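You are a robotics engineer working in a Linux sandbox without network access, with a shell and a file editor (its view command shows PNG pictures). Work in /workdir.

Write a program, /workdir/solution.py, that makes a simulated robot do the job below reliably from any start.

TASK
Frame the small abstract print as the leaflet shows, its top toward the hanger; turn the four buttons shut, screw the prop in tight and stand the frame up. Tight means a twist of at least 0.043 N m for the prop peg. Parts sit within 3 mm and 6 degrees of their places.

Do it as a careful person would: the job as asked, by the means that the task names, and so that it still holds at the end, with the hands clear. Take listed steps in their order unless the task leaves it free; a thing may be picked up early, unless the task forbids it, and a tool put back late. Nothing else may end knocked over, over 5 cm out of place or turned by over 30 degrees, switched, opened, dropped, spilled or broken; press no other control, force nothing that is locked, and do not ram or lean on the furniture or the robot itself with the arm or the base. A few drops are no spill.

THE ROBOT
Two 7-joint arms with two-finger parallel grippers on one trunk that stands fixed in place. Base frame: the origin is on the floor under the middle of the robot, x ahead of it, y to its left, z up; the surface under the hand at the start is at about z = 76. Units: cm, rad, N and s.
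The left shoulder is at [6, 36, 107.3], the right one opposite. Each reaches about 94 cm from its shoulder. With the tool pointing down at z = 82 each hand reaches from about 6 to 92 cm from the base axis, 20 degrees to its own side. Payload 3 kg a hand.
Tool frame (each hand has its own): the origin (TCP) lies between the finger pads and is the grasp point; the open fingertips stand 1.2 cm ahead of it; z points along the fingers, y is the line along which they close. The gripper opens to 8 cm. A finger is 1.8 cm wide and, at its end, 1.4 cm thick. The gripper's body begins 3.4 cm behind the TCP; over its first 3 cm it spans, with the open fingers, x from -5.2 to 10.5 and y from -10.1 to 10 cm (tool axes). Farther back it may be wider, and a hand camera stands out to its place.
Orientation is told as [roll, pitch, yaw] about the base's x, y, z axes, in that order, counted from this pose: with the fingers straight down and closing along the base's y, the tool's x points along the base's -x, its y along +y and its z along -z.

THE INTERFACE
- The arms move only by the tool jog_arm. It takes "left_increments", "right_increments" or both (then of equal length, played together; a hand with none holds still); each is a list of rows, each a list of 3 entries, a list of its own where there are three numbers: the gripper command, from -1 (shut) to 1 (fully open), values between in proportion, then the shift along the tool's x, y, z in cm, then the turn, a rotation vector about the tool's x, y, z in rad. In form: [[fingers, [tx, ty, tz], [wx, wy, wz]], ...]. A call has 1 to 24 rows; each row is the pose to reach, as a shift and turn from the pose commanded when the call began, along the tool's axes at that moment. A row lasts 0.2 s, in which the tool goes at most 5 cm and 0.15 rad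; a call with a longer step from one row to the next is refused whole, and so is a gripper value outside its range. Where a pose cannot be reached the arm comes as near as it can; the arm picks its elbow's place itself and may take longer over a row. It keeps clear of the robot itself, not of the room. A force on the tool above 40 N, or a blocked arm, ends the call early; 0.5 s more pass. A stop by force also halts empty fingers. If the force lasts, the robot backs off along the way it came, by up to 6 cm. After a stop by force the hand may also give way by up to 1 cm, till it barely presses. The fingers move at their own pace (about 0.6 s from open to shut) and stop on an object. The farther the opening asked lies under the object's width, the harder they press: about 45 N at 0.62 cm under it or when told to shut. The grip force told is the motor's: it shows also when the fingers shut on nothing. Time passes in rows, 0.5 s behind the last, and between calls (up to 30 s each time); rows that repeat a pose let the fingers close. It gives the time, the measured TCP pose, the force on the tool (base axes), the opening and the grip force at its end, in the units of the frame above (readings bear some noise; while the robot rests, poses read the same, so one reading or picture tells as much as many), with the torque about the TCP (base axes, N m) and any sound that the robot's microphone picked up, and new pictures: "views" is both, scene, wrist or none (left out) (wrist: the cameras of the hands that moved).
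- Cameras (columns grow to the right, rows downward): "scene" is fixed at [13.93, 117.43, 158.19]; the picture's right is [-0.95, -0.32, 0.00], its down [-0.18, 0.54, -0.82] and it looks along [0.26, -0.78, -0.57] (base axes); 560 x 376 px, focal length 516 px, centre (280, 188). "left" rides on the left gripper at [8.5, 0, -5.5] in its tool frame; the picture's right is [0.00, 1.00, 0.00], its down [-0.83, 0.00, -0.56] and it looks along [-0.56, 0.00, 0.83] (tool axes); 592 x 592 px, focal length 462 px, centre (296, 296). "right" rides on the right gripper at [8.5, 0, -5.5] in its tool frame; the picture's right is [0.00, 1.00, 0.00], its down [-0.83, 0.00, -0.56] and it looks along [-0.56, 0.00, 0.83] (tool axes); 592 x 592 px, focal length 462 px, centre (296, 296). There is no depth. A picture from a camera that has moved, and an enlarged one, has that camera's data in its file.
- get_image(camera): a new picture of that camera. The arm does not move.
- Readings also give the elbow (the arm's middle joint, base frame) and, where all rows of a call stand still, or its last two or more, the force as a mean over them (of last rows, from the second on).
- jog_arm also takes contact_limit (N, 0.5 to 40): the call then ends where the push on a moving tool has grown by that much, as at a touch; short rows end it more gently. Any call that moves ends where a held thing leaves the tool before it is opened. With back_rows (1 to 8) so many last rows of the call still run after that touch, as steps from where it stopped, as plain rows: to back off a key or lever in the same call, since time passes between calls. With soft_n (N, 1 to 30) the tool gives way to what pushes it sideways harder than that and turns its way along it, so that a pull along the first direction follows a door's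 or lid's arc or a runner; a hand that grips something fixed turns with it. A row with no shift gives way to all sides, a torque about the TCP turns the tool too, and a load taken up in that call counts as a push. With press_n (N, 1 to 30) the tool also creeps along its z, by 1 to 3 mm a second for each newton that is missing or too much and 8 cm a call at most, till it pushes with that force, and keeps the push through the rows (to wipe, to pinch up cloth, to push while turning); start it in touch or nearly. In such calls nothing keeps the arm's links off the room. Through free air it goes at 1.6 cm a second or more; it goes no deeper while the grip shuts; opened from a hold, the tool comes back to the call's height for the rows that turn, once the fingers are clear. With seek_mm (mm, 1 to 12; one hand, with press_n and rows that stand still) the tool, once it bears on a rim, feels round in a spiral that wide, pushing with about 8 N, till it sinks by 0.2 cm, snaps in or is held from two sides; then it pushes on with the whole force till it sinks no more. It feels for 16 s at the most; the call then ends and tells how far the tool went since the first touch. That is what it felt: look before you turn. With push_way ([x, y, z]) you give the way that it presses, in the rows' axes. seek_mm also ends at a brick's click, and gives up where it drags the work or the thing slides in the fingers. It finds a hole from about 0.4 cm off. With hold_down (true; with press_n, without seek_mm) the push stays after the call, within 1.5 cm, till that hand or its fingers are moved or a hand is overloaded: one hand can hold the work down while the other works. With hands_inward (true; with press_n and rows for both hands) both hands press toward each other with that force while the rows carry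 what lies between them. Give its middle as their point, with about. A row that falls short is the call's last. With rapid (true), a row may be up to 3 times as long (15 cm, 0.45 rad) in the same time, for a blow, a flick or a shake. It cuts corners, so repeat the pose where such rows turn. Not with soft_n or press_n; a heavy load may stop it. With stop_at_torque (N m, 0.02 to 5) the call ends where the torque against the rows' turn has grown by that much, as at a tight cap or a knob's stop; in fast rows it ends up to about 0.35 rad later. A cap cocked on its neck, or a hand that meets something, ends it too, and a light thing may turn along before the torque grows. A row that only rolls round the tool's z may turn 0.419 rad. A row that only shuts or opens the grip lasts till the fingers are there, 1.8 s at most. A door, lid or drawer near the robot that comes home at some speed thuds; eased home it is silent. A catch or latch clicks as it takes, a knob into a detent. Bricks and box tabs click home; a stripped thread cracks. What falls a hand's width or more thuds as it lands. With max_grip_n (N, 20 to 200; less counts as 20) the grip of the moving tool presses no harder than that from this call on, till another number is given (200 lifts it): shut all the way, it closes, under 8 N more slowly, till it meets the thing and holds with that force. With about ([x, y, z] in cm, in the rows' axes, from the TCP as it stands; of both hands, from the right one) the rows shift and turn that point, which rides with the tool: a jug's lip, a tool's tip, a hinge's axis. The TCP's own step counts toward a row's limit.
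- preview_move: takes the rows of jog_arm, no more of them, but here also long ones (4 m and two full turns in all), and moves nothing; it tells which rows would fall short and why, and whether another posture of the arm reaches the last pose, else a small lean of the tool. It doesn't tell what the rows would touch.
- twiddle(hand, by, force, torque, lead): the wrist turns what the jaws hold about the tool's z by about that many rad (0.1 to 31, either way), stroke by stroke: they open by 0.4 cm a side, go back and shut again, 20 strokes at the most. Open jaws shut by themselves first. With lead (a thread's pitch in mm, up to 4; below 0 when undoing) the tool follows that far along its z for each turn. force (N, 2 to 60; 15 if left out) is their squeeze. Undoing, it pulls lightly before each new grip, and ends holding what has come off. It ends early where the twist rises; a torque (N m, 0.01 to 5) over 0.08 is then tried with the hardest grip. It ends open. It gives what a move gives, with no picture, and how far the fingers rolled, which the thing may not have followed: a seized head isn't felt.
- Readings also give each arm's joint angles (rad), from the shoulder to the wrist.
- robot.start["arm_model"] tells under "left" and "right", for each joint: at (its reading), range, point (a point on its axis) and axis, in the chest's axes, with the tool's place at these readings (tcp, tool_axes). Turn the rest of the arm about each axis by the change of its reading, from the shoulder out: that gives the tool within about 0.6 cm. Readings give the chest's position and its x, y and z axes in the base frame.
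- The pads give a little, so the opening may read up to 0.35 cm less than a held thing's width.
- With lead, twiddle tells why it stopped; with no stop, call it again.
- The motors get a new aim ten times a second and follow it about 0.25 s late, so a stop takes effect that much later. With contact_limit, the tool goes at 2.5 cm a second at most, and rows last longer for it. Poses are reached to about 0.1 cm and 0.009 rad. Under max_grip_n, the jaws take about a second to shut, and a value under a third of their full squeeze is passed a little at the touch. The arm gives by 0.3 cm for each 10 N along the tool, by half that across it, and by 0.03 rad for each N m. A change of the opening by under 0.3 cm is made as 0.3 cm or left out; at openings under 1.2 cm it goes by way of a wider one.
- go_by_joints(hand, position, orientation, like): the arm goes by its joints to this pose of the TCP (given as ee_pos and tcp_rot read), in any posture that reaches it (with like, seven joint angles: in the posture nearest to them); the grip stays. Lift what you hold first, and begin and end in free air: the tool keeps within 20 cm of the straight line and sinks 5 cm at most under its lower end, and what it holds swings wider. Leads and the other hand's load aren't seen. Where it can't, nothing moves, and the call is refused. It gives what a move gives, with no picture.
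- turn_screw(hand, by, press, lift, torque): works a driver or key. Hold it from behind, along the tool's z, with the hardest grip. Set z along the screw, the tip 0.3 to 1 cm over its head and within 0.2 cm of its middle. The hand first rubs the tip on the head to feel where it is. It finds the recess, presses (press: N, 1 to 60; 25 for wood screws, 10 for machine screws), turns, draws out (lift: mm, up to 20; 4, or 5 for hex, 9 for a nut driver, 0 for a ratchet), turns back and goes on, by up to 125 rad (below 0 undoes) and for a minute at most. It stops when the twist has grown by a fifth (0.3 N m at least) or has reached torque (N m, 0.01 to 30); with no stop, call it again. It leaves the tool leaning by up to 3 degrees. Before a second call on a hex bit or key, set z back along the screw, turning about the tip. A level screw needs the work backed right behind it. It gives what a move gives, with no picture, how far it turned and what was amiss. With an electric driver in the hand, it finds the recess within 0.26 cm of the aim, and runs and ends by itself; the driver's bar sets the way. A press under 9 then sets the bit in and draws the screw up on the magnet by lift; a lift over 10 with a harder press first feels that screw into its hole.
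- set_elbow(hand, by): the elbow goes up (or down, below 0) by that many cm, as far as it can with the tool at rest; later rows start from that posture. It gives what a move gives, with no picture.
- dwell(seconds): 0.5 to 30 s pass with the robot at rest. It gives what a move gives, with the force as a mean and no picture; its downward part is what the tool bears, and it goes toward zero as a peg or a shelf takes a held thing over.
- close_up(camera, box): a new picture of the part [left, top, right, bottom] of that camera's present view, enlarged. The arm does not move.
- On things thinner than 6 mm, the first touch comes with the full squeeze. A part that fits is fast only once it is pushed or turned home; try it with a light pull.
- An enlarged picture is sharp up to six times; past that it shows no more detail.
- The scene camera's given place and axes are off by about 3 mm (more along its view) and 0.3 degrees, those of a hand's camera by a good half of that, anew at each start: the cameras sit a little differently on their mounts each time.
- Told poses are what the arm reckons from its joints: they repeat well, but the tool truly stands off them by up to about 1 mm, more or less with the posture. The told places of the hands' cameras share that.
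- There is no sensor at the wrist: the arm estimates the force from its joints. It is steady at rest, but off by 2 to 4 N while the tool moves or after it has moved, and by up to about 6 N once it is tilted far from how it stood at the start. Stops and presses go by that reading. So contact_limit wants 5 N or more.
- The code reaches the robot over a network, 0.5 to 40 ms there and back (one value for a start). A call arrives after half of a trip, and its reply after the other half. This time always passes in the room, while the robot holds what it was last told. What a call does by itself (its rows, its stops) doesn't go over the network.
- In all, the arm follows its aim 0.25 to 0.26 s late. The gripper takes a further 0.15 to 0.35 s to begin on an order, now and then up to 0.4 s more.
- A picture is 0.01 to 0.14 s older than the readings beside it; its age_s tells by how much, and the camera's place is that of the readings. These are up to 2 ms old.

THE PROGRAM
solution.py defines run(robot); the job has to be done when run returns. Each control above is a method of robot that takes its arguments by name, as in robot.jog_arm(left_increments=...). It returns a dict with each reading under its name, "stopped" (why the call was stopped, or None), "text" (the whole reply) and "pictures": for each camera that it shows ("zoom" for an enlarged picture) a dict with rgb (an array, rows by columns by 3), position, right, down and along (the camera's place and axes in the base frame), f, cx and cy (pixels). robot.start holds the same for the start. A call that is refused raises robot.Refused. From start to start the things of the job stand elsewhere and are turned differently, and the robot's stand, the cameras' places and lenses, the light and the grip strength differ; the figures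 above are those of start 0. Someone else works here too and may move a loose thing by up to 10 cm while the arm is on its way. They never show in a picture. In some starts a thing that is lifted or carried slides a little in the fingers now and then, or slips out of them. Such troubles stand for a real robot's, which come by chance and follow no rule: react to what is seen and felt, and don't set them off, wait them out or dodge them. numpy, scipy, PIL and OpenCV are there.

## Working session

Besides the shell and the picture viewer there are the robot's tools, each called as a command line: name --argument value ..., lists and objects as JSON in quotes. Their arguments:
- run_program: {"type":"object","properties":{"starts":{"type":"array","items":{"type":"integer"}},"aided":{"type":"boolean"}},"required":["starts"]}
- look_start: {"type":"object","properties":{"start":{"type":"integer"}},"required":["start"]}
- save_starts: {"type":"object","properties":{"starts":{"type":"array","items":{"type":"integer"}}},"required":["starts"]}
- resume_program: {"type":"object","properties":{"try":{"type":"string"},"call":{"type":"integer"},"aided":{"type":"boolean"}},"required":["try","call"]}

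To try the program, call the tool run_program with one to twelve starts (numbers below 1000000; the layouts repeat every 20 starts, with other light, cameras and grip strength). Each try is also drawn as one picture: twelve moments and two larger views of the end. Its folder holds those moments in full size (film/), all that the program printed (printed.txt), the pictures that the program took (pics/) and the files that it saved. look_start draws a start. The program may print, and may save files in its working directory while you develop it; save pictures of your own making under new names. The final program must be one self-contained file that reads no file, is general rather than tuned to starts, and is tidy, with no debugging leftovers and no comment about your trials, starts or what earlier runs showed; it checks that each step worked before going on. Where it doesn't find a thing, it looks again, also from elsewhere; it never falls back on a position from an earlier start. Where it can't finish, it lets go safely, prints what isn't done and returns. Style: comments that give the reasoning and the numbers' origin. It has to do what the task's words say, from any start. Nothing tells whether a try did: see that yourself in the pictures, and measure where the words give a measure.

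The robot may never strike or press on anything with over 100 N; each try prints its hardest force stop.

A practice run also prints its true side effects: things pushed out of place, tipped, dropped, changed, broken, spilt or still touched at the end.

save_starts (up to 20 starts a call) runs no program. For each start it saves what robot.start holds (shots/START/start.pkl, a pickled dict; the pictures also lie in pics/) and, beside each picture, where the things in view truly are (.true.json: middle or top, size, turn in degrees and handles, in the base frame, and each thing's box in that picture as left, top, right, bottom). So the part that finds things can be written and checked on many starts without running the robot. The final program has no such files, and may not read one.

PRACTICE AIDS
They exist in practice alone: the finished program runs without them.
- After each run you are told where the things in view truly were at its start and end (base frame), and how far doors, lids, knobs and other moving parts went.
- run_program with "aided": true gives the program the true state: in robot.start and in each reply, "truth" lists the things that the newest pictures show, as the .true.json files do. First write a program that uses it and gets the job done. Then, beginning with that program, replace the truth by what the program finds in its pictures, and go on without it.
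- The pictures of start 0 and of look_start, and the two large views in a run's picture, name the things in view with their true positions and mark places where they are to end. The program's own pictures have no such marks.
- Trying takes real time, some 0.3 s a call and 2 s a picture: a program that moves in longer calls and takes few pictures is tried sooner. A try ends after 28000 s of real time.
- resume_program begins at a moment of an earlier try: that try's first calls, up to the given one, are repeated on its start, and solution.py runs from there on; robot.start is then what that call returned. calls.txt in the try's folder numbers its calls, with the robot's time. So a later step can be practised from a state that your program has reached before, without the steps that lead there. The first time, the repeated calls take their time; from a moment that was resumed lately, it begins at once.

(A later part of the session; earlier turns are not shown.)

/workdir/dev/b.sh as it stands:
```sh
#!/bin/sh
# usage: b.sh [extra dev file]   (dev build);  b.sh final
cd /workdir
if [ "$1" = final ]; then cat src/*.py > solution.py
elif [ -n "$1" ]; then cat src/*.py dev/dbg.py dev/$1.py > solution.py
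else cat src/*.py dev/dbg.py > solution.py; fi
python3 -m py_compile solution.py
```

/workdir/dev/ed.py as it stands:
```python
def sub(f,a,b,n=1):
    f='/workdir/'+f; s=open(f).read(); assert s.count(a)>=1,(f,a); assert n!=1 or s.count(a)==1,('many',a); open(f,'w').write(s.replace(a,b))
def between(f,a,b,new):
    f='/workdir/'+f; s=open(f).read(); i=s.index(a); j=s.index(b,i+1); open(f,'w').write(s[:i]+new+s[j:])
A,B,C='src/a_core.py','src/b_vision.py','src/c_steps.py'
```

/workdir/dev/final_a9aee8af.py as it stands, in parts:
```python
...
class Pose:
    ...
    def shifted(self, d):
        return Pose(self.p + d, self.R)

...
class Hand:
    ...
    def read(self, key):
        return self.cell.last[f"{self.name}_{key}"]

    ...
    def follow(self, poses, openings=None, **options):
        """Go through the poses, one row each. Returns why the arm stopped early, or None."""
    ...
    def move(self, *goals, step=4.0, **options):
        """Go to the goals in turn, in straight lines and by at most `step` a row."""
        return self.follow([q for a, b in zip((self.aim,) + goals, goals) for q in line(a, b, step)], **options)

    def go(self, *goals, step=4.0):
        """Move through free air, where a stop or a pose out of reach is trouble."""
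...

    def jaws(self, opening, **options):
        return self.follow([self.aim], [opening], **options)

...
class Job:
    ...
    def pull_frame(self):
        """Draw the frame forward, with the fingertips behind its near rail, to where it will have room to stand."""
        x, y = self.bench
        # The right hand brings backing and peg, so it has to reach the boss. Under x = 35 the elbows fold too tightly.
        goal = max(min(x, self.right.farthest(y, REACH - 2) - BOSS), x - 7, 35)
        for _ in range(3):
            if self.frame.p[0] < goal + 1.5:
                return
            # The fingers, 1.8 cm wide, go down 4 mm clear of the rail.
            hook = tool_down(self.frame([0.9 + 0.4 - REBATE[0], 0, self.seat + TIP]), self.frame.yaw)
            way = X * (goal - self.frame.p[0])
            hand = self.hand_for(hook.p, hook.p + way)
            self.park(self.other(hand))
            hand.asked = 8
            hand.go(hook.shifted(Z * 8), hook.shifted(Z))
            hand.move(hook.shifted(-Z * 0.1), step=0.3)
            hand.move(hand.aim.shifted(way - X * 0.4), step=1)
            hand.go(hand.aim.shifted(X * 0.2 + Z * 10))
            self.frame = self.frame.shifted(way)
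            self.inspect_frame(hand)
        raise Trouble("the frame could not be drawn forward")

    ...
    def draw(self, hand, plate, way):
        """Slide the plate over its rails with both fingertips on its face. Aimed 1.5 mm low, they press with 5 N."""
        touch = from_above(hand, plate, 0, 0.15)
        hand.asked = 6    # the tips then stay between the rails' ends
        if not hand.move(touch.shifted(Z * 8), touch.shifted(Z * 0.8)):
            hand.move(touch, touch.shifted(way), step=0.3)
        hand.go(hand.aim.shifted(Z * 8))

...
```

resume_program --try "074_start108" --call 83 --aided true

```text
start 108: the program ran to its end; ended at 577 s after 320 calls; force stops 13, the hardest at 40 N; side effects: none; picture: runs/076_start108/film.png
truly, at the start (base frame, cm): small photo frame middle [55.7, 5.1, 77.1], turned -89.0 degrees; small pane middle [41.5, 41.6, 78.7], turned -91.0 degrees; window mount middle [41.3, 25.6, 78.7], turned -91.0 degrees; small abstract print middle [40.8, -18.6, 78.7], turned -89.0 degrees; small backing board middle [41.2, -34.6, 79.2], turned 91.0 degrees; prop peg middle [53.7, -26.2, 80.7], turned -89.0 degrees; lower left turn button middle [49.5, 12.2, 78.6], turned to 0.0 degrees (shut 0.0, open 180.0); upper left turn button middle [60.0, 12.4, 78.6], turned to 0.0 degrees (shut 0.0, open 180.0); lower right turn button middle [51.8, -2.1, 78.6], turned to 0.0 degrees (shut 0.0, open 180.0); checked cloth middle [64.9, -33.2, 76.6], its own corners [[71.4, -37.8, 76.5], [73.1, -40.6, 76.3], [73.6, -40.0, 76.1], [65.2, -32.1, 77.0]], 26% lying open; spray bottle trigger middle [57.4, 48.6, 98.5], turned to -0.0 degrees (shut 0.0, open 20.0); print board middle [43.5, -26.5, 77.6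], turned -89.0 degrees; pane board middle [41.4, 33.6, 77.3], turned -91.0 degrees; upper right turn button middle [62.3, -1.9, 78.6], turned to 0.0 degrees (shut 0.0, open 180.0); spray bottle middle [58.0, 45.0, 89.5], turned -80.0 degrees; dry-wipe marker middle [62.6, 34.6, 76.9], turned -108.0 degrees
truly, at the end (base frame, cm): small photo frame middle [53.4, 3.2, 77.1], turned 90.0 degrees; small pane middle [45.0, 41.8, 78.7], turned -90.0 degrees; window mount middle [41.4, 25.6, 78.7], turned -91.0 degrees; small abstract print middle [40.8, -18.6, 78.7], turned -89.0 degrees; small backing board middle [41.2, -34.6, 79.2], turned 91.0 degrees; prop peg middle [53.7, -26.2, 80.7], turned -89.0 degrees; pane board middle [41.5, 33.6, 77.3], turned -91.0 degrees; spray bottle middle [58.0, 45.0, 89.5], turned -80.0 degrees; dry-wipe marker middle [62.6, 34.6, 76.9], turned -108.0 degrees; spray bottle trigger middle [57.4, 48.6, 98.5], turned to -0.0 degrees (shut 0.0, open 20.0); left table drawer middle [49.7, 19.0, 67.1], slid to 0.0 (shut 0.0, open 34.0); marker cap middle [67.5, 33.0, 76.9], turned -108.0 degrees; tumbler middle [73.0, 36.0, 80.6], turned -90.0 degrees
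truly, parts that move: lower left turn button turns from 0 (shut) to 180 (open) degrees: 0 at the start, 0 to 0 on the way, 0 at the end; upper left turn button turns from 0 (shut) to 180 (open) degrees: 0 at the start, 0 to 0 on the way, 0 at the end; lower right turn button turns from 0 (shut) to 180 (open) degrees: 0 at the start, 0 to 0 on the way, 0 at the end; spray bottle trigger turns from 0 (shut) to 20 (open) degrees: -0 at the start, -0 to -0 on the way, -0 at the end; upper right turn button turns from 0 (shut) to 180 (open) degrees: 0 at the start, 0 to 0 on the way, 0 at the end; left table drawer slides from 0 (shut) to 340 (open) mm: 0 at the start, 0 to 0 on the way, 0 at the end
0.3 4 of 40 ['stopped in row 3 (left hand): the force on the tool passed its limit at 40 N (the readings', 'stopped in row 2 (left hand): the force on the tool passed its limit at 40 N (the readings', 'stopped in row 2 (left hand): the force on the tool changed by as much as was asked; the c', 'stopped in row 3 (left hand): the force on the tool passed its limit at 40 N (the readings']
0.1 9 of 40 ['stopped in row 7 (left hand): the force on the tool passed its limit at 40 N (the readings', 'stopped in row 5 (left hand): the force on the tool passed its limit at 40 N (the readings', 'stopped in row 7 (left hand): the force on the tool passed its limit at 40 N (the readings', 'stopped in row 7 (left hand): the force on the tool passed its limit at 40 N (the readings', 'stopped in row 5 (left hand): the force on the tool passed its limit at 40 N (the readings', 'stopped in row 5 (left hand): the force on the tool passed its limit at 40 N (the readings', 'stopped in row 4 (left hand): the force on the tool passed its limit at 40 N (the readings', 'stopped in row 7 (left hand): the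 force on the tool passed its limit at 40 N (the readings', 'stopped in row 7 (left hand): the force on the tool passed its limit at 40 N (the readings']
```

```bash
cd /workdir && dev/b.sh final && md5sum solution.py
```

```text
8875a3f2d999722463141409461112b0  solution.py
```

```bash
cd /workdir && python3 - <<'E'
exec(open('/workdir/dev/ed.py').read())
sub(A,'''    def jaws(self, opening, **options):
''','''    def land(self, touch):
        """Come down to the touch from 8 mm over it, the last 4 mm at 2.5 mm a second, so that the fingertips do not knock."""
        return self.follow([touch.shifted(Z * z) for z in (0.6, *np.linspace(0.4, 0, 9))])

    def jaws(self, opening, **options):
''')
sub(C,'''        if not hand.move(touch.shifted(Z * 8), touch.shifted(Z * 0.8)):
            hand.move(touch, touch.shifted(way), step=0.3)
''','''        if not (hand.move(touch.shifted(Z * 8), touch.shifted(Z * 0.8)) or hand.land(touch)):
            hand.move(touch.shifted(way), step=0.3)
''')
sub(C,'''            hand.go(hook.shifted(Z * 8), hook.shifted(Z))
            hand.move(hook.shifted(-Z * 0.1), step=0.3)
''','''            hand.go(hook.shifted(Z * 8), hook.shifted(Z * 0.7))
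            hand.land(hook.shifted(-Z * 0.1))
''')
E
dev/b.sh final && python3 dev/lint.py | tail -5; md5sum solution.py; diff dev/final_a9aee8af.py solution.py; cp -r src dev/src_ctx10b
```

```text
local unused backing_edges {'eye'}
self calls not methods: {'frame'}
lines 1311 longest 132
9e517e3078c45ea86e33ba2e47c7a4d6  solution.py
204a205,208
>     def land(self, touch):
>         """Come down to the touch from 8 mm over it, the last 4 mm at 2.5 mm a second, so that the fingertips do not knock."""
>         return self.follow([touch.shifted(Z * z) for z in (0.6, *np.linspace(0.4, 0, 9))])
> 
810,811c814,815
<             hand.go(hook.shifted(Z * 8), hook.shifted(Z))
<             hand.move(hook.shifted(-Z * 0.1), step=0.3)
---
>             hand.go(hook.shifted(Z * 8), hook.shifted(Z * 0.7))
>             hand.land(hook.shifted(-Z * 0.1))
823,824c827,828
<         if not hand.move(touch.shifted(Z * 8), touch.shifted(Z * 0.8)):
<             hand.move(touch, touch.shifted(way), step=0.3)
---
>         if not (hand.move(touch.shifted(Z * 8), touch.shifted(Z * 0.8)) or hand.land(touch)):
>             hand.move(touch.shifted(way), step=0.3)
924c928,929
<             if abs(miss.p[0]) < 0.045 * slack and abs(miss.yaw) < deg(0.35) * slack and np.linalg.norm(miss.p[1:]) < 0.25:
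---
>             along = max(abs(miss.p[0]), abs(miss(-Y * PLATE[1])[0]))    # shift and turn add up at the low edge, which goes in first
>             if along < 0.045 * slack and abs(miss.yaw) < deg(0.35) * slack and np.linalg.norm(miss.p[1:]) < 0.25:
989c994,995
<             seated = all(self.feel(hand, x) < 0.18 for x in ends)
---
>             bottom, top = (self.feel(hand, x) for x in ends)
>             seated = max(bottom, top) < 0.18
991,992c997,1001
<                 rub = [hand.aim.shifted(self.frame.R @ [dx, dy, 0]) for dx, dy in ((0, -0.3), (-0.4, -0.3), (0.4, -0.3), (0, 0.2))]
<                 hand.move(*rub, step=0.15, press_n=5)
---
>                 # It is rubbed toward the wall at which it went in, 1 cm away from its higher end, and to and fro.
>                 # Aimed 2 mm low, the tips press with 7 N, and they do not follow the plate when it sinks in.
>                 away = math.copysign(1, top - bottom)
>                 rub = (0, 0), (0, -0.6), (away, -0.6), (away, 0.3), (away, -0.2)
>                 hand.move(*[hand.pose.shifted(self.frame.R @ [dx, dy, -0.2]) for dx, dy in rub], step=0.15)
```

run_program --starts '[100,101,102,104,105]'

```text
start 100: the program ran to its end; ended at 746 s after 355 calls; force stops 0; side effects: none; picture: runs/077_start100/film.png
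truly, at the start (base frame, cm): small photo frame middle [51.3, 15.6, 77.1], turned 83.0 degrees; small pane middle [48.0, 50.0, 78.7], turned -90.0 degrees; window mount middle [48.0, 34.0, 78.7], turned -90.0 degrees; small abstract print middle [45.9, -6.7, 78.7], turned -89.0 degrees; small backing board middle [46.1, -22.7, 79.2], turned 91.0 degrees; prop peg middle [58.8, -14.5, 80.7], turned -89.0 degrees; spray bottle middle [63.0, 55.0, 89.5], turned -80.0 degrees; pane board middle [48.0, 42.0, 77.3], turned -90.0 degrees; upper right turn button middle [45.7, 23.5, 78.6], turned to 0.0 degrees (shut 0.0, open 180.0); dry-wipe marker middle [67.6, 44.6, 76.9], turned -108.0 degrees; lower right turn button middle [56.1, 22.3, 78.6], turned to 0.0 degrees (shut 0.0, open 180.0); marker cap middle [72.5, 43.0, 76.9], turned -108.0 degrees; checked cloth middle [69.9, -23.2, 76.6], its own corners [[76.4, -27.8, 76.5], [78.1, -30.6, 76.3], [78.7, -30.0, 76.1], [70.2, -22.1, 77.0]], 26% lying open; tumbler middle [78.0, 46.0, 80.6], turned -90.0 degrees; lower left turn button middle [56.4, 7.7, 78.6], turned to 0.0 degrees (shut 0.0, open 180.0); print board middle [48.5, -14.7, 77.6], turned -89.0 degrees
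truly, at the end (base frame, cm): small photo frame middle [60.0, 13.7, 86.3], turned 90.0 degrees; small pane middle [60.0, 13.8, 86.2], turned -90.0 degrees; window mount middle [60.3, 13.8, 86.1], turned -90.0 degrees; small abstract print middle [60.6, 13.8, 86.0], turned -90.0 degrees; small backing board middle [61.4, 13.8, 86.0], turned 90.0 degrees; prop peg middle [63.0, 13.8, 77.7], turned -84.0 degrees; spray bottle trigger middle [62.4, 58.6, 98.5], turned to -0.0 degrees (shut 0.0, open 20.0); spray bottle middle [63.0, 55.0, 89.5], turned -80.0 degrees; pane board middle [48.0, 42.0, 77.3], turned -90.0 degrees
truly, parts that move: upper right turn button turns from 0 (shut) to 180 (open) degrees: 0 at the start, 0 to 91.5 on the way, 91.5 at the end; lower right turn button turns from 0 (shut) to 180 (open) degrees: 0 at the start, 0 to 92.4 on the way, 92.4 at the end; lower left turn button turns from 0 (shut) to 180 (open) degrees: 0 at the start, 0 to 89.6 on the way, 89.6 at the end; left table drawer slides from 0 (shut) to 340 (open) mm: 0 at the start, 0 to 0 on the way, 0 at the end; upper left turn button turns from 0 (shut) to 180 (open) degrees: 0 at the start, 0 to 90.2 on the way, 90.2 at the end; spray bottle trigger turns from 0 (shut) to 20 (open) degrees: -0 at the start, -0 to -0 on the way, -0 at the end
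The print is framed and the frame stands.

start 101: the program ran to its end; ended at 730 s after 359 calls; force stops 0; side effects: none; picture: runs/077_start101/film.png
truly, at the start (base frame, cm): small photo frame middle [43.1, 6.0, 77.1], turned 80.0 degrees; small pane middle [36.3, 40.7, 78.7], turned -88.0 degrees; window mount middle [36.9, 24.7, 78.7], turned -88.0 degrees; small abstract print middle [37.0, -13.8, 78.8], turned -89.0 degrees; small backing board middle [37.3, -29.8, 79.3], turned 91.0 degrees; prop peg middle [49.8, -21.6, 80.8], turned -89.0 degrees; spray bottle trigger middle [52.4, 48.6, 98.5], turned to -0.0 degrees (shut 0.0, open 20.0); print board middle [39.7, -21.7, 77.6], turned -89.0 degrees; framing leaflet middle [74.8, 11.2, 88.4], turned -87.0 degrees; marker cap middle [62.5, 33.0, 76.9], turned -108.0 degrees; spray bottle middle [53.0, 45.0, 89.5], turned -80.0 degrees; lower right turn button middle [48.3, 12.4, 78.6], turned to 0.0 degrees (shut 0.0, open 180.0); tumbler middle [68.0, 36.0, 80.6], turned -90.0 degrees; dry-wipe marker middle [57.6, 34.6, 76.9], turned -108.0 degrees; checked cloth middle [59.8, -33.3, 76.6], its own corners [[66.5, -37.8, 76.5], [68.1, -40.7, 76.3], [68.7, -40.0, 76.1], [60.2, -32.2, 76.9]], 26% lying open; lower left turn button middle [47.8, -2.2, 78.6], turned to 0.0 degrees (shut 0.0, open 180.0)
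truly, at the end (base frame, cm): small photo frame middle [51.4, 4.2, 86.3], turned 90.0 degrees; small abstract print middle [52.0, 4.3, 86.0], turned -90.0 degrees; small backing board middle [52.8, 4.3, 85.9], turned 90.0 degrees; prop peg middle [54.4, 4.3, 77.7], turned -86.0 degrees; spray bottle trigger middle [52.4, 48.6, 98.5], turned to -0.0 degrees (shut 0.0, open 20.0); spray bottle middle [53.0, 45.0, 89.5], turned -80.0 degrees; pane board middle [36.6, 32.7, 77.3], turned -88.0 degrees
truly, parts that move: spray bottle trigger turns from 0 (shut) to 20 (open) degrees: -0 at the start, -0 to -0 on the way, -0 at the end; lower right turn button turns from 0 (shut) to 180 (open) degrees: 0 at the start, 0 to 91.5 on the way, 91.5 at the end; lower left turn button turns from 0 (shut) to 180 (open) degrees: 0 at the start, 0 to 90.5 on the way, 90.5 at the end; upper right turn button turns from 0 (shut) to 180 (open) degrees: 0 at the start, 0 to 92.2 on the way, 92.2 at the end; upper left turn button turns from 0 (shut) to 180 (open) degrees: 0 at the start, 0 to 91.1 on the way, 91 at the end; left table drawer slides from 0 (shut) to 340 (open) mm: 0 at the start, 0 to 0 on the way, 0 at the end
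The print is framed and the frame stands.

start 102: the program ran to its end; ended at 742 s after 369 calls; force stops 0; side effects: none; picture: runs/077_start102/film.png
truly, at the start (base frame, cm): small photo frame middle [61.2, 18.2, 77.1], turned 89.0 degrees; small pane middle [50.4, 51.7, 78.7], turned -89.0 degrees; window mount middle [50.8, 35.7, 78.7], turned -89.0 degrees; small abstract print middle [52.3, -4.7, 78.7], turned -95.0 degrees; small backing board middle [50.9, -20.7, 79.2], turned 85.0 degrees; prop peg middle [64.3, -13.7, 80.7], turned -95.0 degrees; spray bottle trigger middle [67.4, 58.6, 98.5], turned to -0.0 degrees (shut 0.0, open 20.0); spray bottle middle [68.0, 55.0, 89.5], turned -80.0 degrees; pane board middle [50.6, 43.7, 77.3], turned -89.0 degrees; upper right turn button middle [54.7, 25.4, 78.6], turned to 0.0 degrees (shut 0.0, open 180.0); print board middle [54.1, -12.9, 77.6], turned -95.0 degrees; lower right turn button middle [65.2, 25.3, 78.6], turned to 0.0 degrees (shut 0.0, open 180.0); dry-wipe marker middle [72.6, 44.6, 76.9], turned -108.0 degrees; checked cloth middle [74.9, -23.2, 76.6], its own corners [[81.4, -27.8, 76.5], [83.1, -30.6, 76.3], [83.6, -30.0, 76.1], [75.2, -22.1, 77.0]], 26% lying open; marker cap middle [77.5, 43.0, 76.9], turned -108.0 degrees; upper left turn button middle [56.6, 11.0, 78.6], turned to 0.0 degrees (shut 0.0, open 180.0)
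truly, at the end (base frame, cm): small photo frame middle [66.7, 14.9, 86.3], turned 90.0 degrees; small pane middle [66.6, 15.0, 86.2], turned -90.0 degrees; window mount middle [66.9, 15.0, 86.1], turned -90.0 degrees; small abstract print middle [67.2, 15.0, 86.0], turned -90.0 degrees; small backing board middle [68.0, 15.0, 85.9], turned 90.0 degrees; prop peg middle [69.6, 15.0, 77.7], turned -81.0 degrees; pane board middle [50.6, 43.7, 77.3], turned -89.0 degrees
truly, parts that move: spray bottle trigger turns from 0 (shut) to 20 (open) degrees: -0 at the start, -0 to -0 on the way, -0 at the end; upper right turn button turns from 0 (shut) to 180 (open) degrees: 0 at the start, 0 to 91.3 on the way, 91.3 at the end; lower right turn button turns from 0 (shut) to 180 (open) degrees: 0 at the start, 0 to 92.3 on the way, 92.3 at the end; upper left turn button turns from 0 (shut) to 180 (open) degrees: 0 at the start, 0 to 90.9 on the way, 90.9 at the end; left table drawer slides from 0 (shut) to 340 (open) mm: 0 at the start, 0 to 0 on the way, 0 at the end; lower left turn button turns from 0 (shut) to 180 (open) degrees: 0 at the start, 0 to 88.7 on the way, 88.7 at the end; right table drawer slides from 0 (shut) to 340 (open) mm: 0 at the start, 0 to 0 on the way, 0 at the end
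The print is framed and the frame stands.

start 104: the program ran to its end; ended at 712 s after 351 calls; force stops 0; side effects: none; picture: runs/077_start104/film.png
truly, at the start (base frame, cm): small photo frame middle [38.6, 1.2, 77.1], turned -89.0 degrees; small pane middle [37.7, 37.0, 78.7], turned -89.0 degrees; window mount middle [37.9, 21.0, 78.7], turned -89.0 degrees; small abstract print middle [37.3, -18.6, 78.8], turned -89.0 degrees; small backing board middle [37.7, -34.5, 79.3], turned 92.0 degrees; prop peg middle [50.4, -26.3, 80.8], turned -89.0 degrees; upper left turn button middle [43.0, 8.4, 78.6], turned to 0.0 degrees (shut 0.0, open 180.0); spray bottle trigger middle [52.4, 43.6, 98.5], turned to -0.0 degrees (shut 0.0, open 20.0); spray bottle middle [53.0, 40.0, 89.5], turned -80.0 degrees; checked cloth middle [59.8, -38.2, 76.6], its own corners [[66.4, -42.8, 76.5], [68.1, -45.6, 76.3], [68.6, -45.0, 76.1], [60.2, -37.1, 77.0]], 26% lying open; dry-wipe marker middle [57.6, 29.6, 76.9], turned -108.0 degrees; lower left turn button middle [32.5, 8.3, 78.6], turned to 0.0 degrees (shut 0.0, open 180.0); print board middle [40.0, -26.5, 77.7], turned -89.0 degrees; pane board middle [37.8, 29.0, 77.3], turned -89.0 degrees; marker cap middle [62.5, 28.0, 76.9], turned -108.0 degrees; framing leaflet middle [75.0, 6.8, 88.4], turned -90.0 degrees
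truly, at the end (base frame, cm): small photo frame middle [52.1, -0.5, 86.3], turned 90.0 degrees; small pane middle [52.0, -0.5, 86.2], turned -90.0 degrees; window mount middle [52.3, -0.5, 86.1], turned -90.0 degrees; small abstract print middle [52.6, -0.5, 86.0], turned -90.0 degrees; small backing board middle [53.4, -0.5, 85.9], turned 90.0 degrees; prop peg middle [55.0, -0.5, 77.7], turned -85.0 degrees; spray bottle trigger middle [52.4, 43.6, 98.5], turned to -0.0 degrees (shut 0.0, open 20.0); spray bottle middle [53.0, 40.0, 89.5], turned -80.0 degrees
truly, parts that move: upper left turn button turns from 0 (shut) to 180 (open) degrees: 0 at the start, 0 to 89.9 on the way, 89.9 at the end; spray bottle trigger turns from 0 (shut) to 20 (open) degrees: -0 at the start, -0 to -0 on the way, -0 at the end; lower left turn button turns from 0 (shut) to 180 (open) degrees: 0 at the start, 0 to 89.3 on the way, 89.3 at the end; upper right turn button turns from 0 (shut) to 180 (open) degrees: 0 at the start, 0 to 92.5 on the way, 92.5 at the end; lower right turn button turns from 0 (shut) to 180 (open) degrees: 0 at the start, 0 to 92 on the way, 92 at the end; left table drawer slides from 0 (shut) to 340 (open) mm: 0 at the start, 0 to 0 on the way, 0 at the end; right table drawer slides from 0 (shut) to 340 (open) mm: 0 at the start, 0 to 0 on the way, 0 at the end
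The print is framed and the frame stands.

start 105: the program ran to its end; ended at 731 s after 354 calls; force stops 0; side effects: none; picture: runs/077_start105/film.png
truly, at the start (base frame, cm): small photo frame middle [53.0, 20.0, 77.1], turned 90.0 degrees; small pane middle [46.0, 53.1, 78.7], turned -92.0 degrees; window mount middle [45.5, 37.1, 78.7], turned -92.0 degrees; small abstract print middle [46.3, 2.5, 78.7], turned -88.0 degrees; small backing board middle [47.0, -13.5, 79.2], turned 92.0 degrees; prop peg middle [59.3, -5.1, 80.7], turned -87.0 degrees; print board middle [49.1, -5.4, 77.6], turned -88.0 degrees; upper left turn button middle [48.5, 12.8, 78.6], turned to 0.0 degrees (shut 0.0, open 180.0); spray bottle trigger middle [62.4, 63.6, 98.5], turned to -0.0 degrees (shut 0.0, open 20.0); pane board middle [45.8, 45.1, 77.3], turned -92.0 degrees; lower left turn button middle [59.0, 12.8, 78.6], turned to 0.0 degrees (shut 0.0, open 180.0); upper right turn button middle [46.5, 27.2, 78.6], turned to 0.0 degrees (shut 0.0, open 180.0); spray bottle middle [63.0, 60.0, 89.5], turned -80.0 degrees; lower right turn button middle [57.0, 27.2, 78.6], turned to 0.0 degrees (shut 0.0, open 180.0); checked cloth middle [69.9, -18.2, 76.6], its own corners [[76.4, -22.8, 76.5], [78.1, -25.6, 76.3], [78.7, -25.0, 76.1], [70.2, -17.1, 77.0]], 26% lying open; dry-wipe marker middle [67.6, 49.6, 76.9], turned -108.0 degrees
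truly, at the end (base frame, cm): small photo frame middle [61.3, 18.1, 86.3], turned 90.0 degrees; small pane middle [61.2, 18.2, 86.2], turned -90.0 degrees; window mount middle [61.5, 18.2, 86.1], turned -90.0 degrees; small abstract print middle [61.8, 18.2, 86.0], turned -90.0 degrees; small backing board middle [62.6, 18.2, 85.9], turned 90.0 degrees; prop peg middle [64.2, 18.2, 77.7], turned -88.0 degrees; spray bottle trigger middle [62.4, 63.6, 98.5], turned to -0.0 degrees (shut 0.0, open 20.0); pane board middle [45.8, 45.1, 77.3], turned -92.0 degrees; spray bottle middle [63.0, 60.0, 89.5], turned -80.0 degrees
truly, parts that move: upper left turn button turns from 0 (shut) to 180 (open) degrees: 0 at the start, 0 to 89.4 on the way, 89.4 at the end; spray bottle trigger turns from 0 (shut) to 20 (open) degrees: -0 at the start, -0 to -0 on the way, -0 at the end; lower left turn button turns from 0 (shut) to 180 (open) degrees: 0 at the start, 0 to 90.3 on the way, 90.3 at the end; upper right turn button turns from 0 (shut) to 180 (open) degrees: 0 at the start, 0 to 92.9 on the way, 92.9 at the end; lower right turn button turns from 0 (shut) to 180 (open) degrees: 0 at the start, 0 to 92.9 on the way, 92.8 at the end; left table drawer slides from 0 (shut) to 340 (open) mm: 0 at the start, 0 to 0 on the way, 0 at the end; right table drawer slides from 0 (shut) to 340 (open) mm: 0 at the start, 0 to 0 on the way, 0 at the end
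The print is framed and the frame stands.
```

run_program --starts '[107,109,112,113,117]'

```text
start 107: the program ran to its end; ended at 739 s after 368 calls; force stops 0; side effects: none; picture: runs/078_start107/film.png
truly, at the start (base frame, cm): small photo frame middle [50.4, 4.3, 77.1], turned 94.0 degrees; small pane middle [47.3, 40.3, 78.7], turned -89.0 degrees; window mount middle [47.7, 24.3, 78.7], turned -89.0 degrees; small abstract print middle [46.0, -13.0, 78.7], turned -90.0 degrees; small backing board middle [46.1, -29.0, 79.2], turned 90.0 degrees; prop peg middle [58.8, -20.9, 80.7], turned -90.0 degrees; spray bottle trigger middle [62.4, 48.6, 98.5], turned to -0.0 degrees (shut 0.0, open 20.0); lower right turn button middle [53.9, 11.8, 78.6], turned to 0.0 degrees (shut 0.0, open 180.0); spray bottle middle [63.0, 45.0, 89.5], turned -80.0 degrees; pane board middle [47.5, 32.3, 77.3], turned -89.0 degrees; checked cloth middle [69.9, -33.2, 76.6], its own corners [[76.4, -37.8, 76.5], [78.1, -40.6, 76.3], [78.6, -40.0, 76.1], [70.2, -32.1, 77.0]], 26% lying open; dry-wipe marker middle [67.6, 34.6, 76.9], turned -108.0 degrees; print board middle [48.5, -21.0, 77.6], turned -90.0 degrees; marker cap middle [72.5, 33.0, 76.9], turned -108.0 degrees; sand abstract print middle [80.6, -18.3, 76.0], its own corners [[66.4, -6.9, 76.0], [65.2, -27.9, 76.0], [94.8, -29.7, 76.0], [96.1, -8.7, 76.0]], 100% lying open; tumbler middle [78.0, 36.0, 80.6], turned -90.0 degrees
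truly, at the end (base frame, cm): small photo frame middle [60.1, 4.7, 86.3], turned 90.0 degrees; small abstract print middle [60.6, 4.8, 86.0], turned -90.0 degrees; small backing board middle [61.4, 4.8, 85.9], turned 90.0 degrees; prop peg middle [63.0, 4.8, 77.7], turned -85.0 degrees; spray bottle trigger middle [62.4, 48.6, 98.5], turned to -0.0 degrees (shut 0.0, open 20.0); spray bottle middle [63.0, 45.0, 89.5], turned -80.0 degrees
truly, parts that move: spray bottle trigger turns from 0 (shut) to 20 (open) degrees: -0 at the start, -0 to -0 on the way, -0 at the end; lower right turn button turns from 0 (shut) to 180 (open) degrees: 0 at the start, 0 to 92.2 on the way, 92.2 at the end; left table drawer slides from 0 (shut) to 340 (open) mm: 0 at the start, 0 to 0 on the way, 0 at the end; upper right turn button turns from 0 (shut) to 180 (open) degrees: 0 at the start, 0 to 91.9 on the way, 91.9 at the end; upper left turn button turns from 0 (shut) to 180 (open) degrees: 0 at the start, 0 to 90.6 on the way, 90.6 at the end; lower left turn button turns from 0 (shut) to 180 (open) degrees: 0 at the start, 0 to 89.8 on the way, 89.8 at the end
The print is framed and the frame stands.

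start 109: the program ran to its end; ended at 241 s after 152 calls; force stops 0; side effects: none; picture: runs/078_start109/film.png
truly, at the start (base frame, cm): small photo frame middle [74.2, 5.7, 77.1], turned 87.0 degrees; small pane middle [66.0, 40.4, 78.7], turned -85.0 degrees; window mount middle [67.3, 24.5, 78.7], turned -85.0 degrees; small abstract print middle [66.5, -13.5, 78.7], turned -87.0 degrees; small backing board middle [67.4, -29.4, 79.2], turned 93.0 degrees; prop peg middle [79.6, -20.8, 80.7], turned -87.0 degrees; print board middle [69.4, -21.3, 77.6], turned -87.0 degrees; upper left turn button middle [69.3, -1.3, 78.6], turned to 0.0 degrees (shut 0.0, open 180.0); upper right turn button middle [68.0, 13.2, 78.6], turned to 0.0 degrees (shut 0.0, open 180.0); pane board middle [66.7, 32.5, 77.3], turned -85.0 degrees; lower left turn button middle [79.8, -1.8, 78.6], turned to 0.0 degrees (shut 0.0, open 180.0); checked cloth middle [89.8, -33.2, 76.6], its own corners [[96.4, -37.8, 76.5], [98.1, -40.6, 76.3], [98.7, -40.0, 76.1], [90.2, -32.1, 76.9]], 26% lying open; right table drawer middle [74.7, -38.3, 67.1], slid to 0.0 (shut 0.0, open 34.0); lower right turn button middle [78.5, 12.7, 78.6], turned to 0.0 degrees (shut 0.0, open 180.0); spray bottle trigger middle [82.4, 48.6, 98.5], turned to -0.0 degrees (shut 0.0, open 20.0); spray bottle middle [83.0, 45.0, 89.5], turned -80.0 degrees
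truly, at the end (base frame, cm): small photo frame middle [78.0, 5.2, 77.1], turned 91.0 degrees; small pane middle [78.0, 5.1, 77.1], turned -89.0 degrees; window mount middle [78.0, 4.9, 77.9], turned -90.0 degrees; small abstract print middle [66.5, -13.5, 78.7], turned -87.0 degrees; small backing board middle [67.4, -29.4, 79.2], turned 93.0 degrees; prop peg middle [79.6, -20.8, 80.7], turned -87.0 degrees
truly, parts that move: upper left turn button turns from 0 (shut) to 180 (open) degrees: 0 at the start, 0 to 0 on the way, 0 at the end; upper right turn button turns from 0 (shut) to 180 (open) degrees: 0 at the start, 0 to 0 on the way, 0 at the end; lower left turn button turns from 0 (shut) to 180 (open) degrees: 0 at the start, 0 to 0 on the way, 0 at the end; right table drawer slides from 0 (shut) to 340 (open) mm: 0 at the start, 0 to 0 on the way, 0 at the end; lower right turn button turns from 0 (shut) to 180 (open) degrees: 0 at the start, 0 to 0 on the way, 0 at the end; spray bottle trigger turns from 0 (shut) to 20 (open) degrees: -0 at the start, -0 to -0 on the way, -0 at the end; left table drawer slides from 0 (shut) to 340 (open) mm: 0 at the start, 0 to 0 on the way, 0 at the end
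Stopped: the plate does not show in the hand. Not done: the window mount, the print, the backing, the buttons, the peg, standing the frame up.

start 112: the program ran to its end; ended at 701 s after 356 calls; force stops 0; side effects: none; picture: runs/078_start112/film.png
truly, at the start (base frame, cm): small photo frame middle [37.4, 17.0, 77.1], turned 89.0 degrees; small pane middle [32.2, 51.1, 78.7], turned -90.0 degrees; window mount middle [32.1, 35.1, 78.7], turned -90.0 degrees; small abstract print middle [31.0, -4.3, 78.7], turned -92.0 degrees; small backing board middle [30.4, -20.3, 79.2], turned 88.0 degrees; prop peg middle [43.5, -12.8, 80.7], turned -92.0 degrees; spray bottle middle [48.0, 55.0, 89.5], turned -80.0 degrees; pane board middle [32.1, 43.1, 77.3], turned -90.0 degrees; lower left turn button middle [43.3, 9.7, 78.6], turned to 0.0 degrees (shut 0.0, open 180.0); dry-wipe marker middle [52.6, 44.6, 76.9], turned -108.0 degrees; lower right turn button middle [41.5, 24.1, 78.6], turned to 0.0 degrees (shut 0.0, open 180.0); print board middle [33.2, -12.4, 77.6], turned -92.0 degrees; upper right turn button middle [31.0, 24.2, 78.6], turned to 0.0 degrees (shut 0.0, open 180.0); sand abstract print middle [65.6, -8.3, 76.0], its own corners [[51.5, 3.1, 76.0], [50.2, -17.9, 76.0], [79.8, -19.7, 76.0], [81.1, 1.3, 76.0]], 100% lying open; kitten print middle [65.9, -8.2, 76.1], its own corners [[51.6, 3.1, 76.1], [50.5, -17.9, 76.1], [80.1, -19.4, 76.1], [81.2, 1.5, 76.1]], 100% lying open; rust abstract print middle [66.1, -8.1, 76.1], its own corners [[51.7, 3.1, 76.1], [50.7, -17.9, 76.1], [80.4, -19.2, 76.1], [81.4, 1.8, 76.1]], 100% lying open
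truly, at the end (base frame, cm): small photo frame middle [45.8, 13.5, 86.3], turned 90.0 degrees; small pane middle [45.7, 13.6, 86.2], turned -90.0 degrees; window mount middle [46.0, 13.6, 86.1], turned -90.0 degrees; small abstract print middle [46.3, 13.6, 86.0], turned -90.0 degrees; small backing board middle [47.1, 13.6, 86.0], turned 90.0 degrees; prop peg middle [48.7, 13.6, 77.7], turned -85.0 degrees; spray bottle middle [48.0, 55.0, 89.5], turned -80.0 degrees; pane board middle [32.1, 43.1, 77.3], turned -90.0 degrees; upper right turn button middle [49.0, 19.7, 91.0], turned to 91.2 degrees (shut 0.0, open 180.0); dry-wipe marker middle [52.6, 44.6, 76.9], turned -108.0 degrees
truly, parts that move: lower left turn button turns from 0 (shut) to 180 (open) degrees: 0 at the start, 0 to 90.9 on the way, 90.9 at the end; lower right turn button turns from 0 (shut) to 180 (open) degrees: 0 at the start, 0 to 91.8 on the way, 91.8 at the end; upper right turn button turns from 0 (shut) to 180 (open) degrees: 0 at the start, 0 to 91.2 on the way, 91.2 at the end; left table drawer slides from 0 (shut) to 340 (open) mm: 0 at the start, 0 to 0 on the way, 0 at the end; upper left turn button turns from 0 (shut) to 180 (open) degrees: 0 at the start, 0 to 90.5 on the way, 90.5 at the end; right table drawer slides from 0 (shut) to 340 (open) mm: 0 at the start, 0 to 0 on the way, 0 at the end
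The print is framed and the frame stands.

start 113: the program ran to its end; ended at 721 s after 354 calls; force stops 0; side effects: none; picture: runs/078_start113/film.png
truly, at the start (base frame, cm): small photo frame middle [35.8, 12.1, 77.1], turned 75.0 degrees; small pane middle [32.2, 48.4, 78.7], turned -91.0 degrees; window mount middle [32.0, 32.4, 78.7], turned -91.0 degrees; prop peg middle [44.4, -20.7, 80.7], turned -90.0 degrees; spray bottle trigger middle [47.4, 53.6, 98.5], turned to -0.0 degrees (shut 0.0, open 20.0); spray bottle middle [48.0, 50.0, 89.5], turned -80.0 degrees; sand abstract print middle [65.6, -13.3, 76.0], its own corners [[51.5, -1.9, 76.0], [50.2, -22.9, 76.0], [79.8, -24.7, 76.0], [81.1, -3.7, 76.0]], 100% lying open; kitten print middle [65.8, -13.2, 76.1], its own corners [[51.6, -1.9, 76.1], [50.5, -22.9, 76.1], [80.1, -24.4, 76.1], [81.2, -3.5, 76.1]], 100% lying open; rust abstract print middle [66.1, -13.1, 76.1], its own corners [[51.7, -1.9, 76.1], [50.7, -22.9, 76.1], [80.4, -24.2, 76.1], [81.4, -3.2, 76.1]], 100% lying open; checked cloth middle [54.9, -28.2, 76.6], its own corners [[61.4, -32.8, 76.5], [63.1, -35.6, 76.3], [63.6, -35.0, 76.1], [55.2, -27.1, 77.0]], 26% lying open; print board middle [34.0, -20.7, 77.6], turned -90.0 degrees; lower right turn button middle [41.5, 18.1, 78.6], turned to 0.0 degrees (shut 0.0, open 180.0); dry-wipe marker middle [52.6, 39.6, 76.9], turned -108.0 degrees; marker cap middle [57.5, 38.0, 76.9], turned -108.0 degrees; tumbler middle [63.0, 41.0, 80.6], turned -90.0 degrees; framing leaflet middle [70.0, 16.8, 88.4], turned -90.0 degrees
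truly, at the end (base frame, cm): small photo frame middle [46.1, 7.9, 86.3], turned 90.0 degrees; window mount middle [46.4, 8.0, 86.1], turned -90.0 degrees; small abstract print middle [46.7, 8.0, 86.0], turned -90.0 degrees; small backing board middle [47.5, 7.9, 85.9], turned 90.0 degrees; prop peg middle [49.1, 8.0, 77.7], turned -85.0 degrees; spray bottle trigger middle [47.4, 53.6, 98.5], turned to -0.0 degrees (shut 0.0, open 20.0); spray bottle middle [48.0, 50.0, 89.5], turned -80.0 degrees; pane board middle [32.1, 40.4, 77.3], turned -91.0 degrees; dry-wipe marker middle [52.6, 39.6, 76.9], turned -108.0 degrees
truly, parts that move: spray bottle trigger turns from 0 (shut) to 20 (open) degrees: -0 at the start, -0 to -0 on the way, -0 at the end; lower right turn button turns from 0 (shut) to 180 (open) degrees: 0 at the start, 0 to 91.6 on the way, 91.6 at the end; left table drawer slides from 0 (shut) to 340 (open) mm: 0 at the start, 0 to 0 on the way, 0 at the end; lower left turn button turns from 0 (shut) to 180 (open) degrees: 0 at the start, 0 to 89.5 on the way, 89.5 at the end; upper left turn button turns from 0 (shut) to 180 (open) degrees: 0 at the start, 0 to 90.2 on the way, 90.2 at the end; upper right turn button turns from 0 (shut) to 180 (open) degrees: 0 at the start, 0 to 92 on the way, 92 at the end; right table drawer slides from 0 (shut) to 340 (open) mm: 0 at the start, 0 to 0 on the way, 0 at the end
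The print is framed and the frame stands.

start 117: the program ran to its end; ended at 725 s after 360 calls; force stops 0; side effects: none; picture: runs/078_start117/film.png
truly, at the start (base frame, cm): small photo frame middle [31.9, 1.5, 77.1], turned -87.0 degrees; small pane middle [30.7, 35.1, 78.7], turned -91.0 degrees; window mount middle [30.5, 19.1, 78.7], turned -91.0 degrees; small abstract print middle [31.9, -15.9, 78.7], turned -92.0 degrees; small backing board middle [31.4, -31.9, 79.2], turned 88.0 degrees; prop peg middle [44.3, -24.2, 80.7], turned -92.0 degrees; spray bottle trigger middle [47.4, 43.6, 98.5], turned to -0.0 degrees (shut 0.0, open 20.0); spray bottle middle [48.0, 40.0, 89.5], turned -80.0 degrees; upper left turn button middle [36.1, 8.9, 78.6], turned to 0.0 degrees (shut 0.0, open 180.0); checked cloth middle [54.9, -38.2, 76.6], its own corners [[61.4, -42.8, 76.5], [63.1, -45.6, 76.3], [63.7, -45.0, 76.1], [55.2, -37.1, 77.0]], 26% lying open; dry-wipe marker middle [52.6, 29.6, 76.9], turned -108.0 degrees; marker cap middle [57.5, 28.0, 76.9], turned -108.0 degrees; pane board middle [30.6, 27.1, 77.3], turned -91.0 degrees; sand abstract print middle [65.7, -23.3, 76.0], its own corners [[51.5, -11.9, 76.0], [50.2, -32.9, 76.0], [79.9, -34.6, 76.0], [81.1, -13.7, 76.0]], 100% lying open; kitten print middle [65.9, -23.1, 76.1], its own corners [[51.6, -11.9, 76.1], [50.5, -32.9, 76.1], [80.1, -34.4, 76.1], [81.2, -13.4, 76.1]], 100% lying open; rust abstract print middle [66.1, -23.0, 76.1], its own corners [[51.7, -11.9, 76.1], [50.7, -32.9, 76.1], [80.4, -34.2, 76.1], [81.4, -13.2, 76.1]], 100% lying open
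truly, at the end (base frame, cm): small photo frame middle [46.6, -1.7, 86.3], turned 90.0 degrees; small pane middle [46.6, -1.7, 86.2], turned -90.0 degrees; window mount middle [46.8, -1.7, 86.1], turned -90.0 degrees; small abstract print middle [47.1, -1.7, 86.0], turned -90.0 degrees; small backing board middle [47.9, -1.8, 85.9], turned 90.0 degrees; prop peg middle [49.6, -1.7, 77.7], turned -86.0 degrees; spray bottle trigger middle [47.4, 43.6, 98.5], turned to -0.0 degrees (shut 0.0, open 20.0); spray bottle middle [48.0, 40.0, 89.5], turned -80.0 degrees
truly, parts that move: spray bottle trigger turns from 0 (shut) to 20 (open) degrees: -0 at the start, -0 to -0 on the way, -0 at the end; upper left turn button turns from 0 (shut) to 180 (open) degrees: 0 at the start, 0 to 92.2 on the way, 92.2 at the end; lower left turn button turns from 0 (shut) to 180 (open) degrees: 0 at the start, 0 to 89.1 on the way, 89.1 at the end; upper right turn button turns from 0 (shut) to 180 (open) degrees: 0 at the start, 0 to 92.9 on the way, 92.9 at the end; lower right turn button turns from 0 (shut) to 180 (open) degrees: 0 at the start, 0 to 92.4 on the way, 92.4 at the end; left table drawer slides from 0 (shut) to 340 (open) mm: 0 at the start, 0 to 0 on the way, 0 at the end
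The print is framed and the frame stands.
```

```bash
cd /workdir && md5sum solution.py && cp solution.py dev/final_9e517e30.py && ls runs/078_start109/pics/*.png | xargs -n1 basename | tr '\n' ' '; echo; sed -n 118,152p runs/078_start109/calls.txt | paste - - - - -; python3 - <<'E'
from PIL import Image, ImageDraw
import glob
ps=sorted(glob.glob('/workdir/runs/078_start109/pics/*.png'))[-6:]
W=Image.new('RGB',(592*3,592*2))
for i,p in enumerate(ps):
    im=Image.open(p).convert('RGB'); ImageDraw.Draw(im).text((4,4),p.split('/')[-1],fill=(255,255,0)); W.paste(im,((i%3)*592,(i//3)*592))
W.save('/tmp/m.png')
E
```

```text
9e517e3078c45ea86e33ba2e47c7a4d6  solution.py
000_left.png 000_right.png 000_scene.png 011_left.png 018_right.png 026_left.png 033_right.png 037_right.png 040_right.png 044_right.png 047_right.png 055_left.png 058_left.png 062_left.png 065_left.png 069_left.png 077_left.png 092_left.png 098_left.png 109_left.png 120_left.png 130_right.png 133_right.png 136_right.png 154_left.png 162_right.png 165_right.png 168_right.png 171_right.png 
118 190.1 s jog_arm	119 194.7 s jog_arm	120 196.0 s jog_arm	121 200.5 s jog_arm	122 201.6 s jog_arm
123 204.7 s jog_arm	124 206.2 s go_by_joints	125 208.4 s jog_arm	126 209.5 s dwell	127 209.5 s get_image
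128 211.7 s jog_arm	129 213.0 s jog_arm	130 214.3 s jog_arm	131 215.6 s jog_arm	132 216.3 s jog_arm
133 217.5 s dwell	134 217.5 s get_image	135 219.7 s jog_arm	136 220.8 s dwell	137 220.8 s get_image
138 221.3 s jog_arm	139 222.4 s dwell	140 222.4 s get_image	141 223.3 s jog_arm	142 224.4 s dwell
143 224.4 s get_image	144 225.3 s jog_arm	145 226.2 s jog_arm	146 229.3 s jog_arm	147 230.1 s go_by_joints
148 231.6 s jog_arm	149 234.1 s jog_arm	150 237.1 s jog_arm	151 238.2 s go_by_joints	152 240.7 s jog_arm
```

View /tmp/m.png

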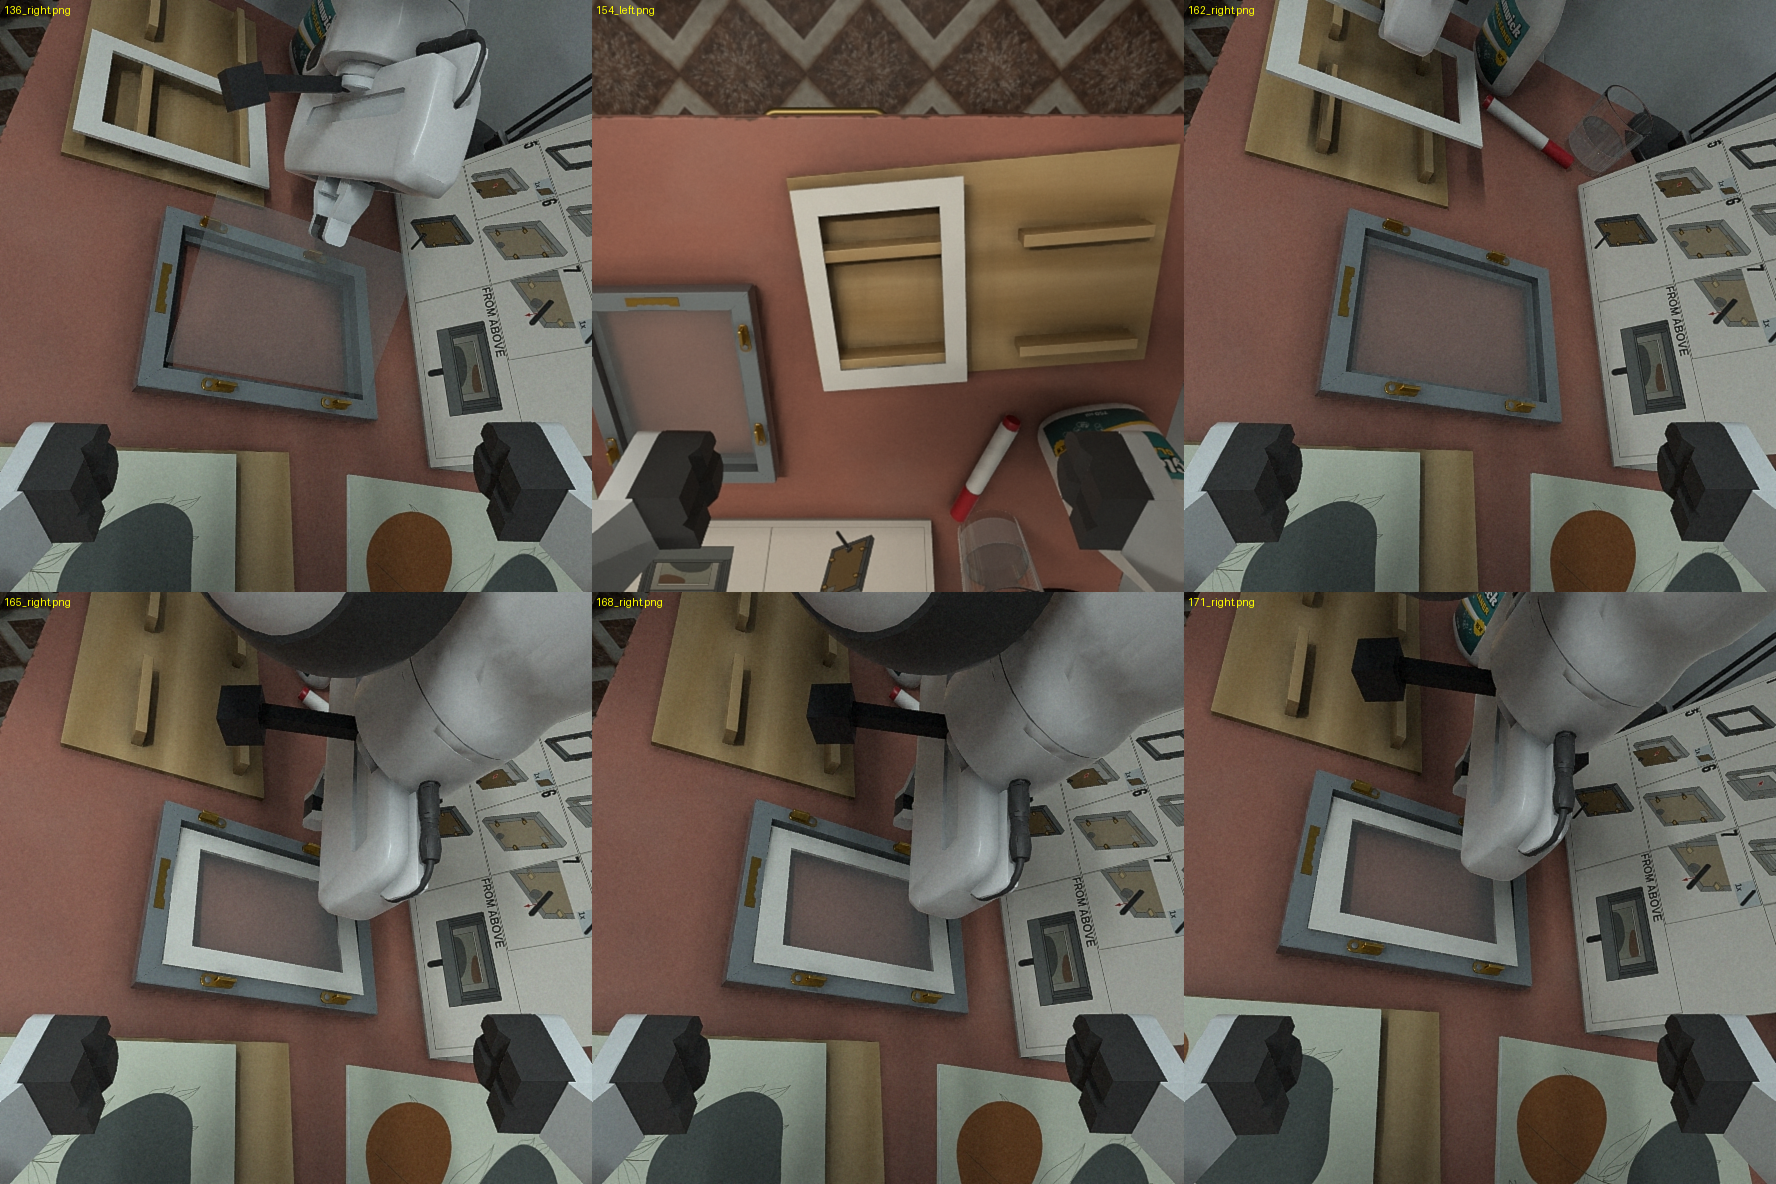

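```bash
cd /workdir && cat > solution.py <<'E'
def run(robot):
    s = robot.start
    print(s.get('stopped'), s['left_ee_pos'], s['left_tcp_rot'], s['left_ft_force'], s['left_opening'], s['left_finger_force'])
    print([l for l in s['text'].split('\n') if not l.startswith(('left_', 'right_', 'chest'))])
    for i in range(2):
        r = robot.dwell(seconds=0.6)
        print(r['left_opening'], r['left_finger_force'], [l for l in r['text'].split('\n') if not l.startswith(('left_', 'right_', 'chest'))])
    r = robot.get_image(camera='right')
    for t in r.get('truth') or []:
        if t['name'] in ('window mount', 'small photo frame'):
            print(t['name'], t['centre'], t['yaw'], t['tilt'], t['foot_top_z'])
E
```

```text
(no output)
```

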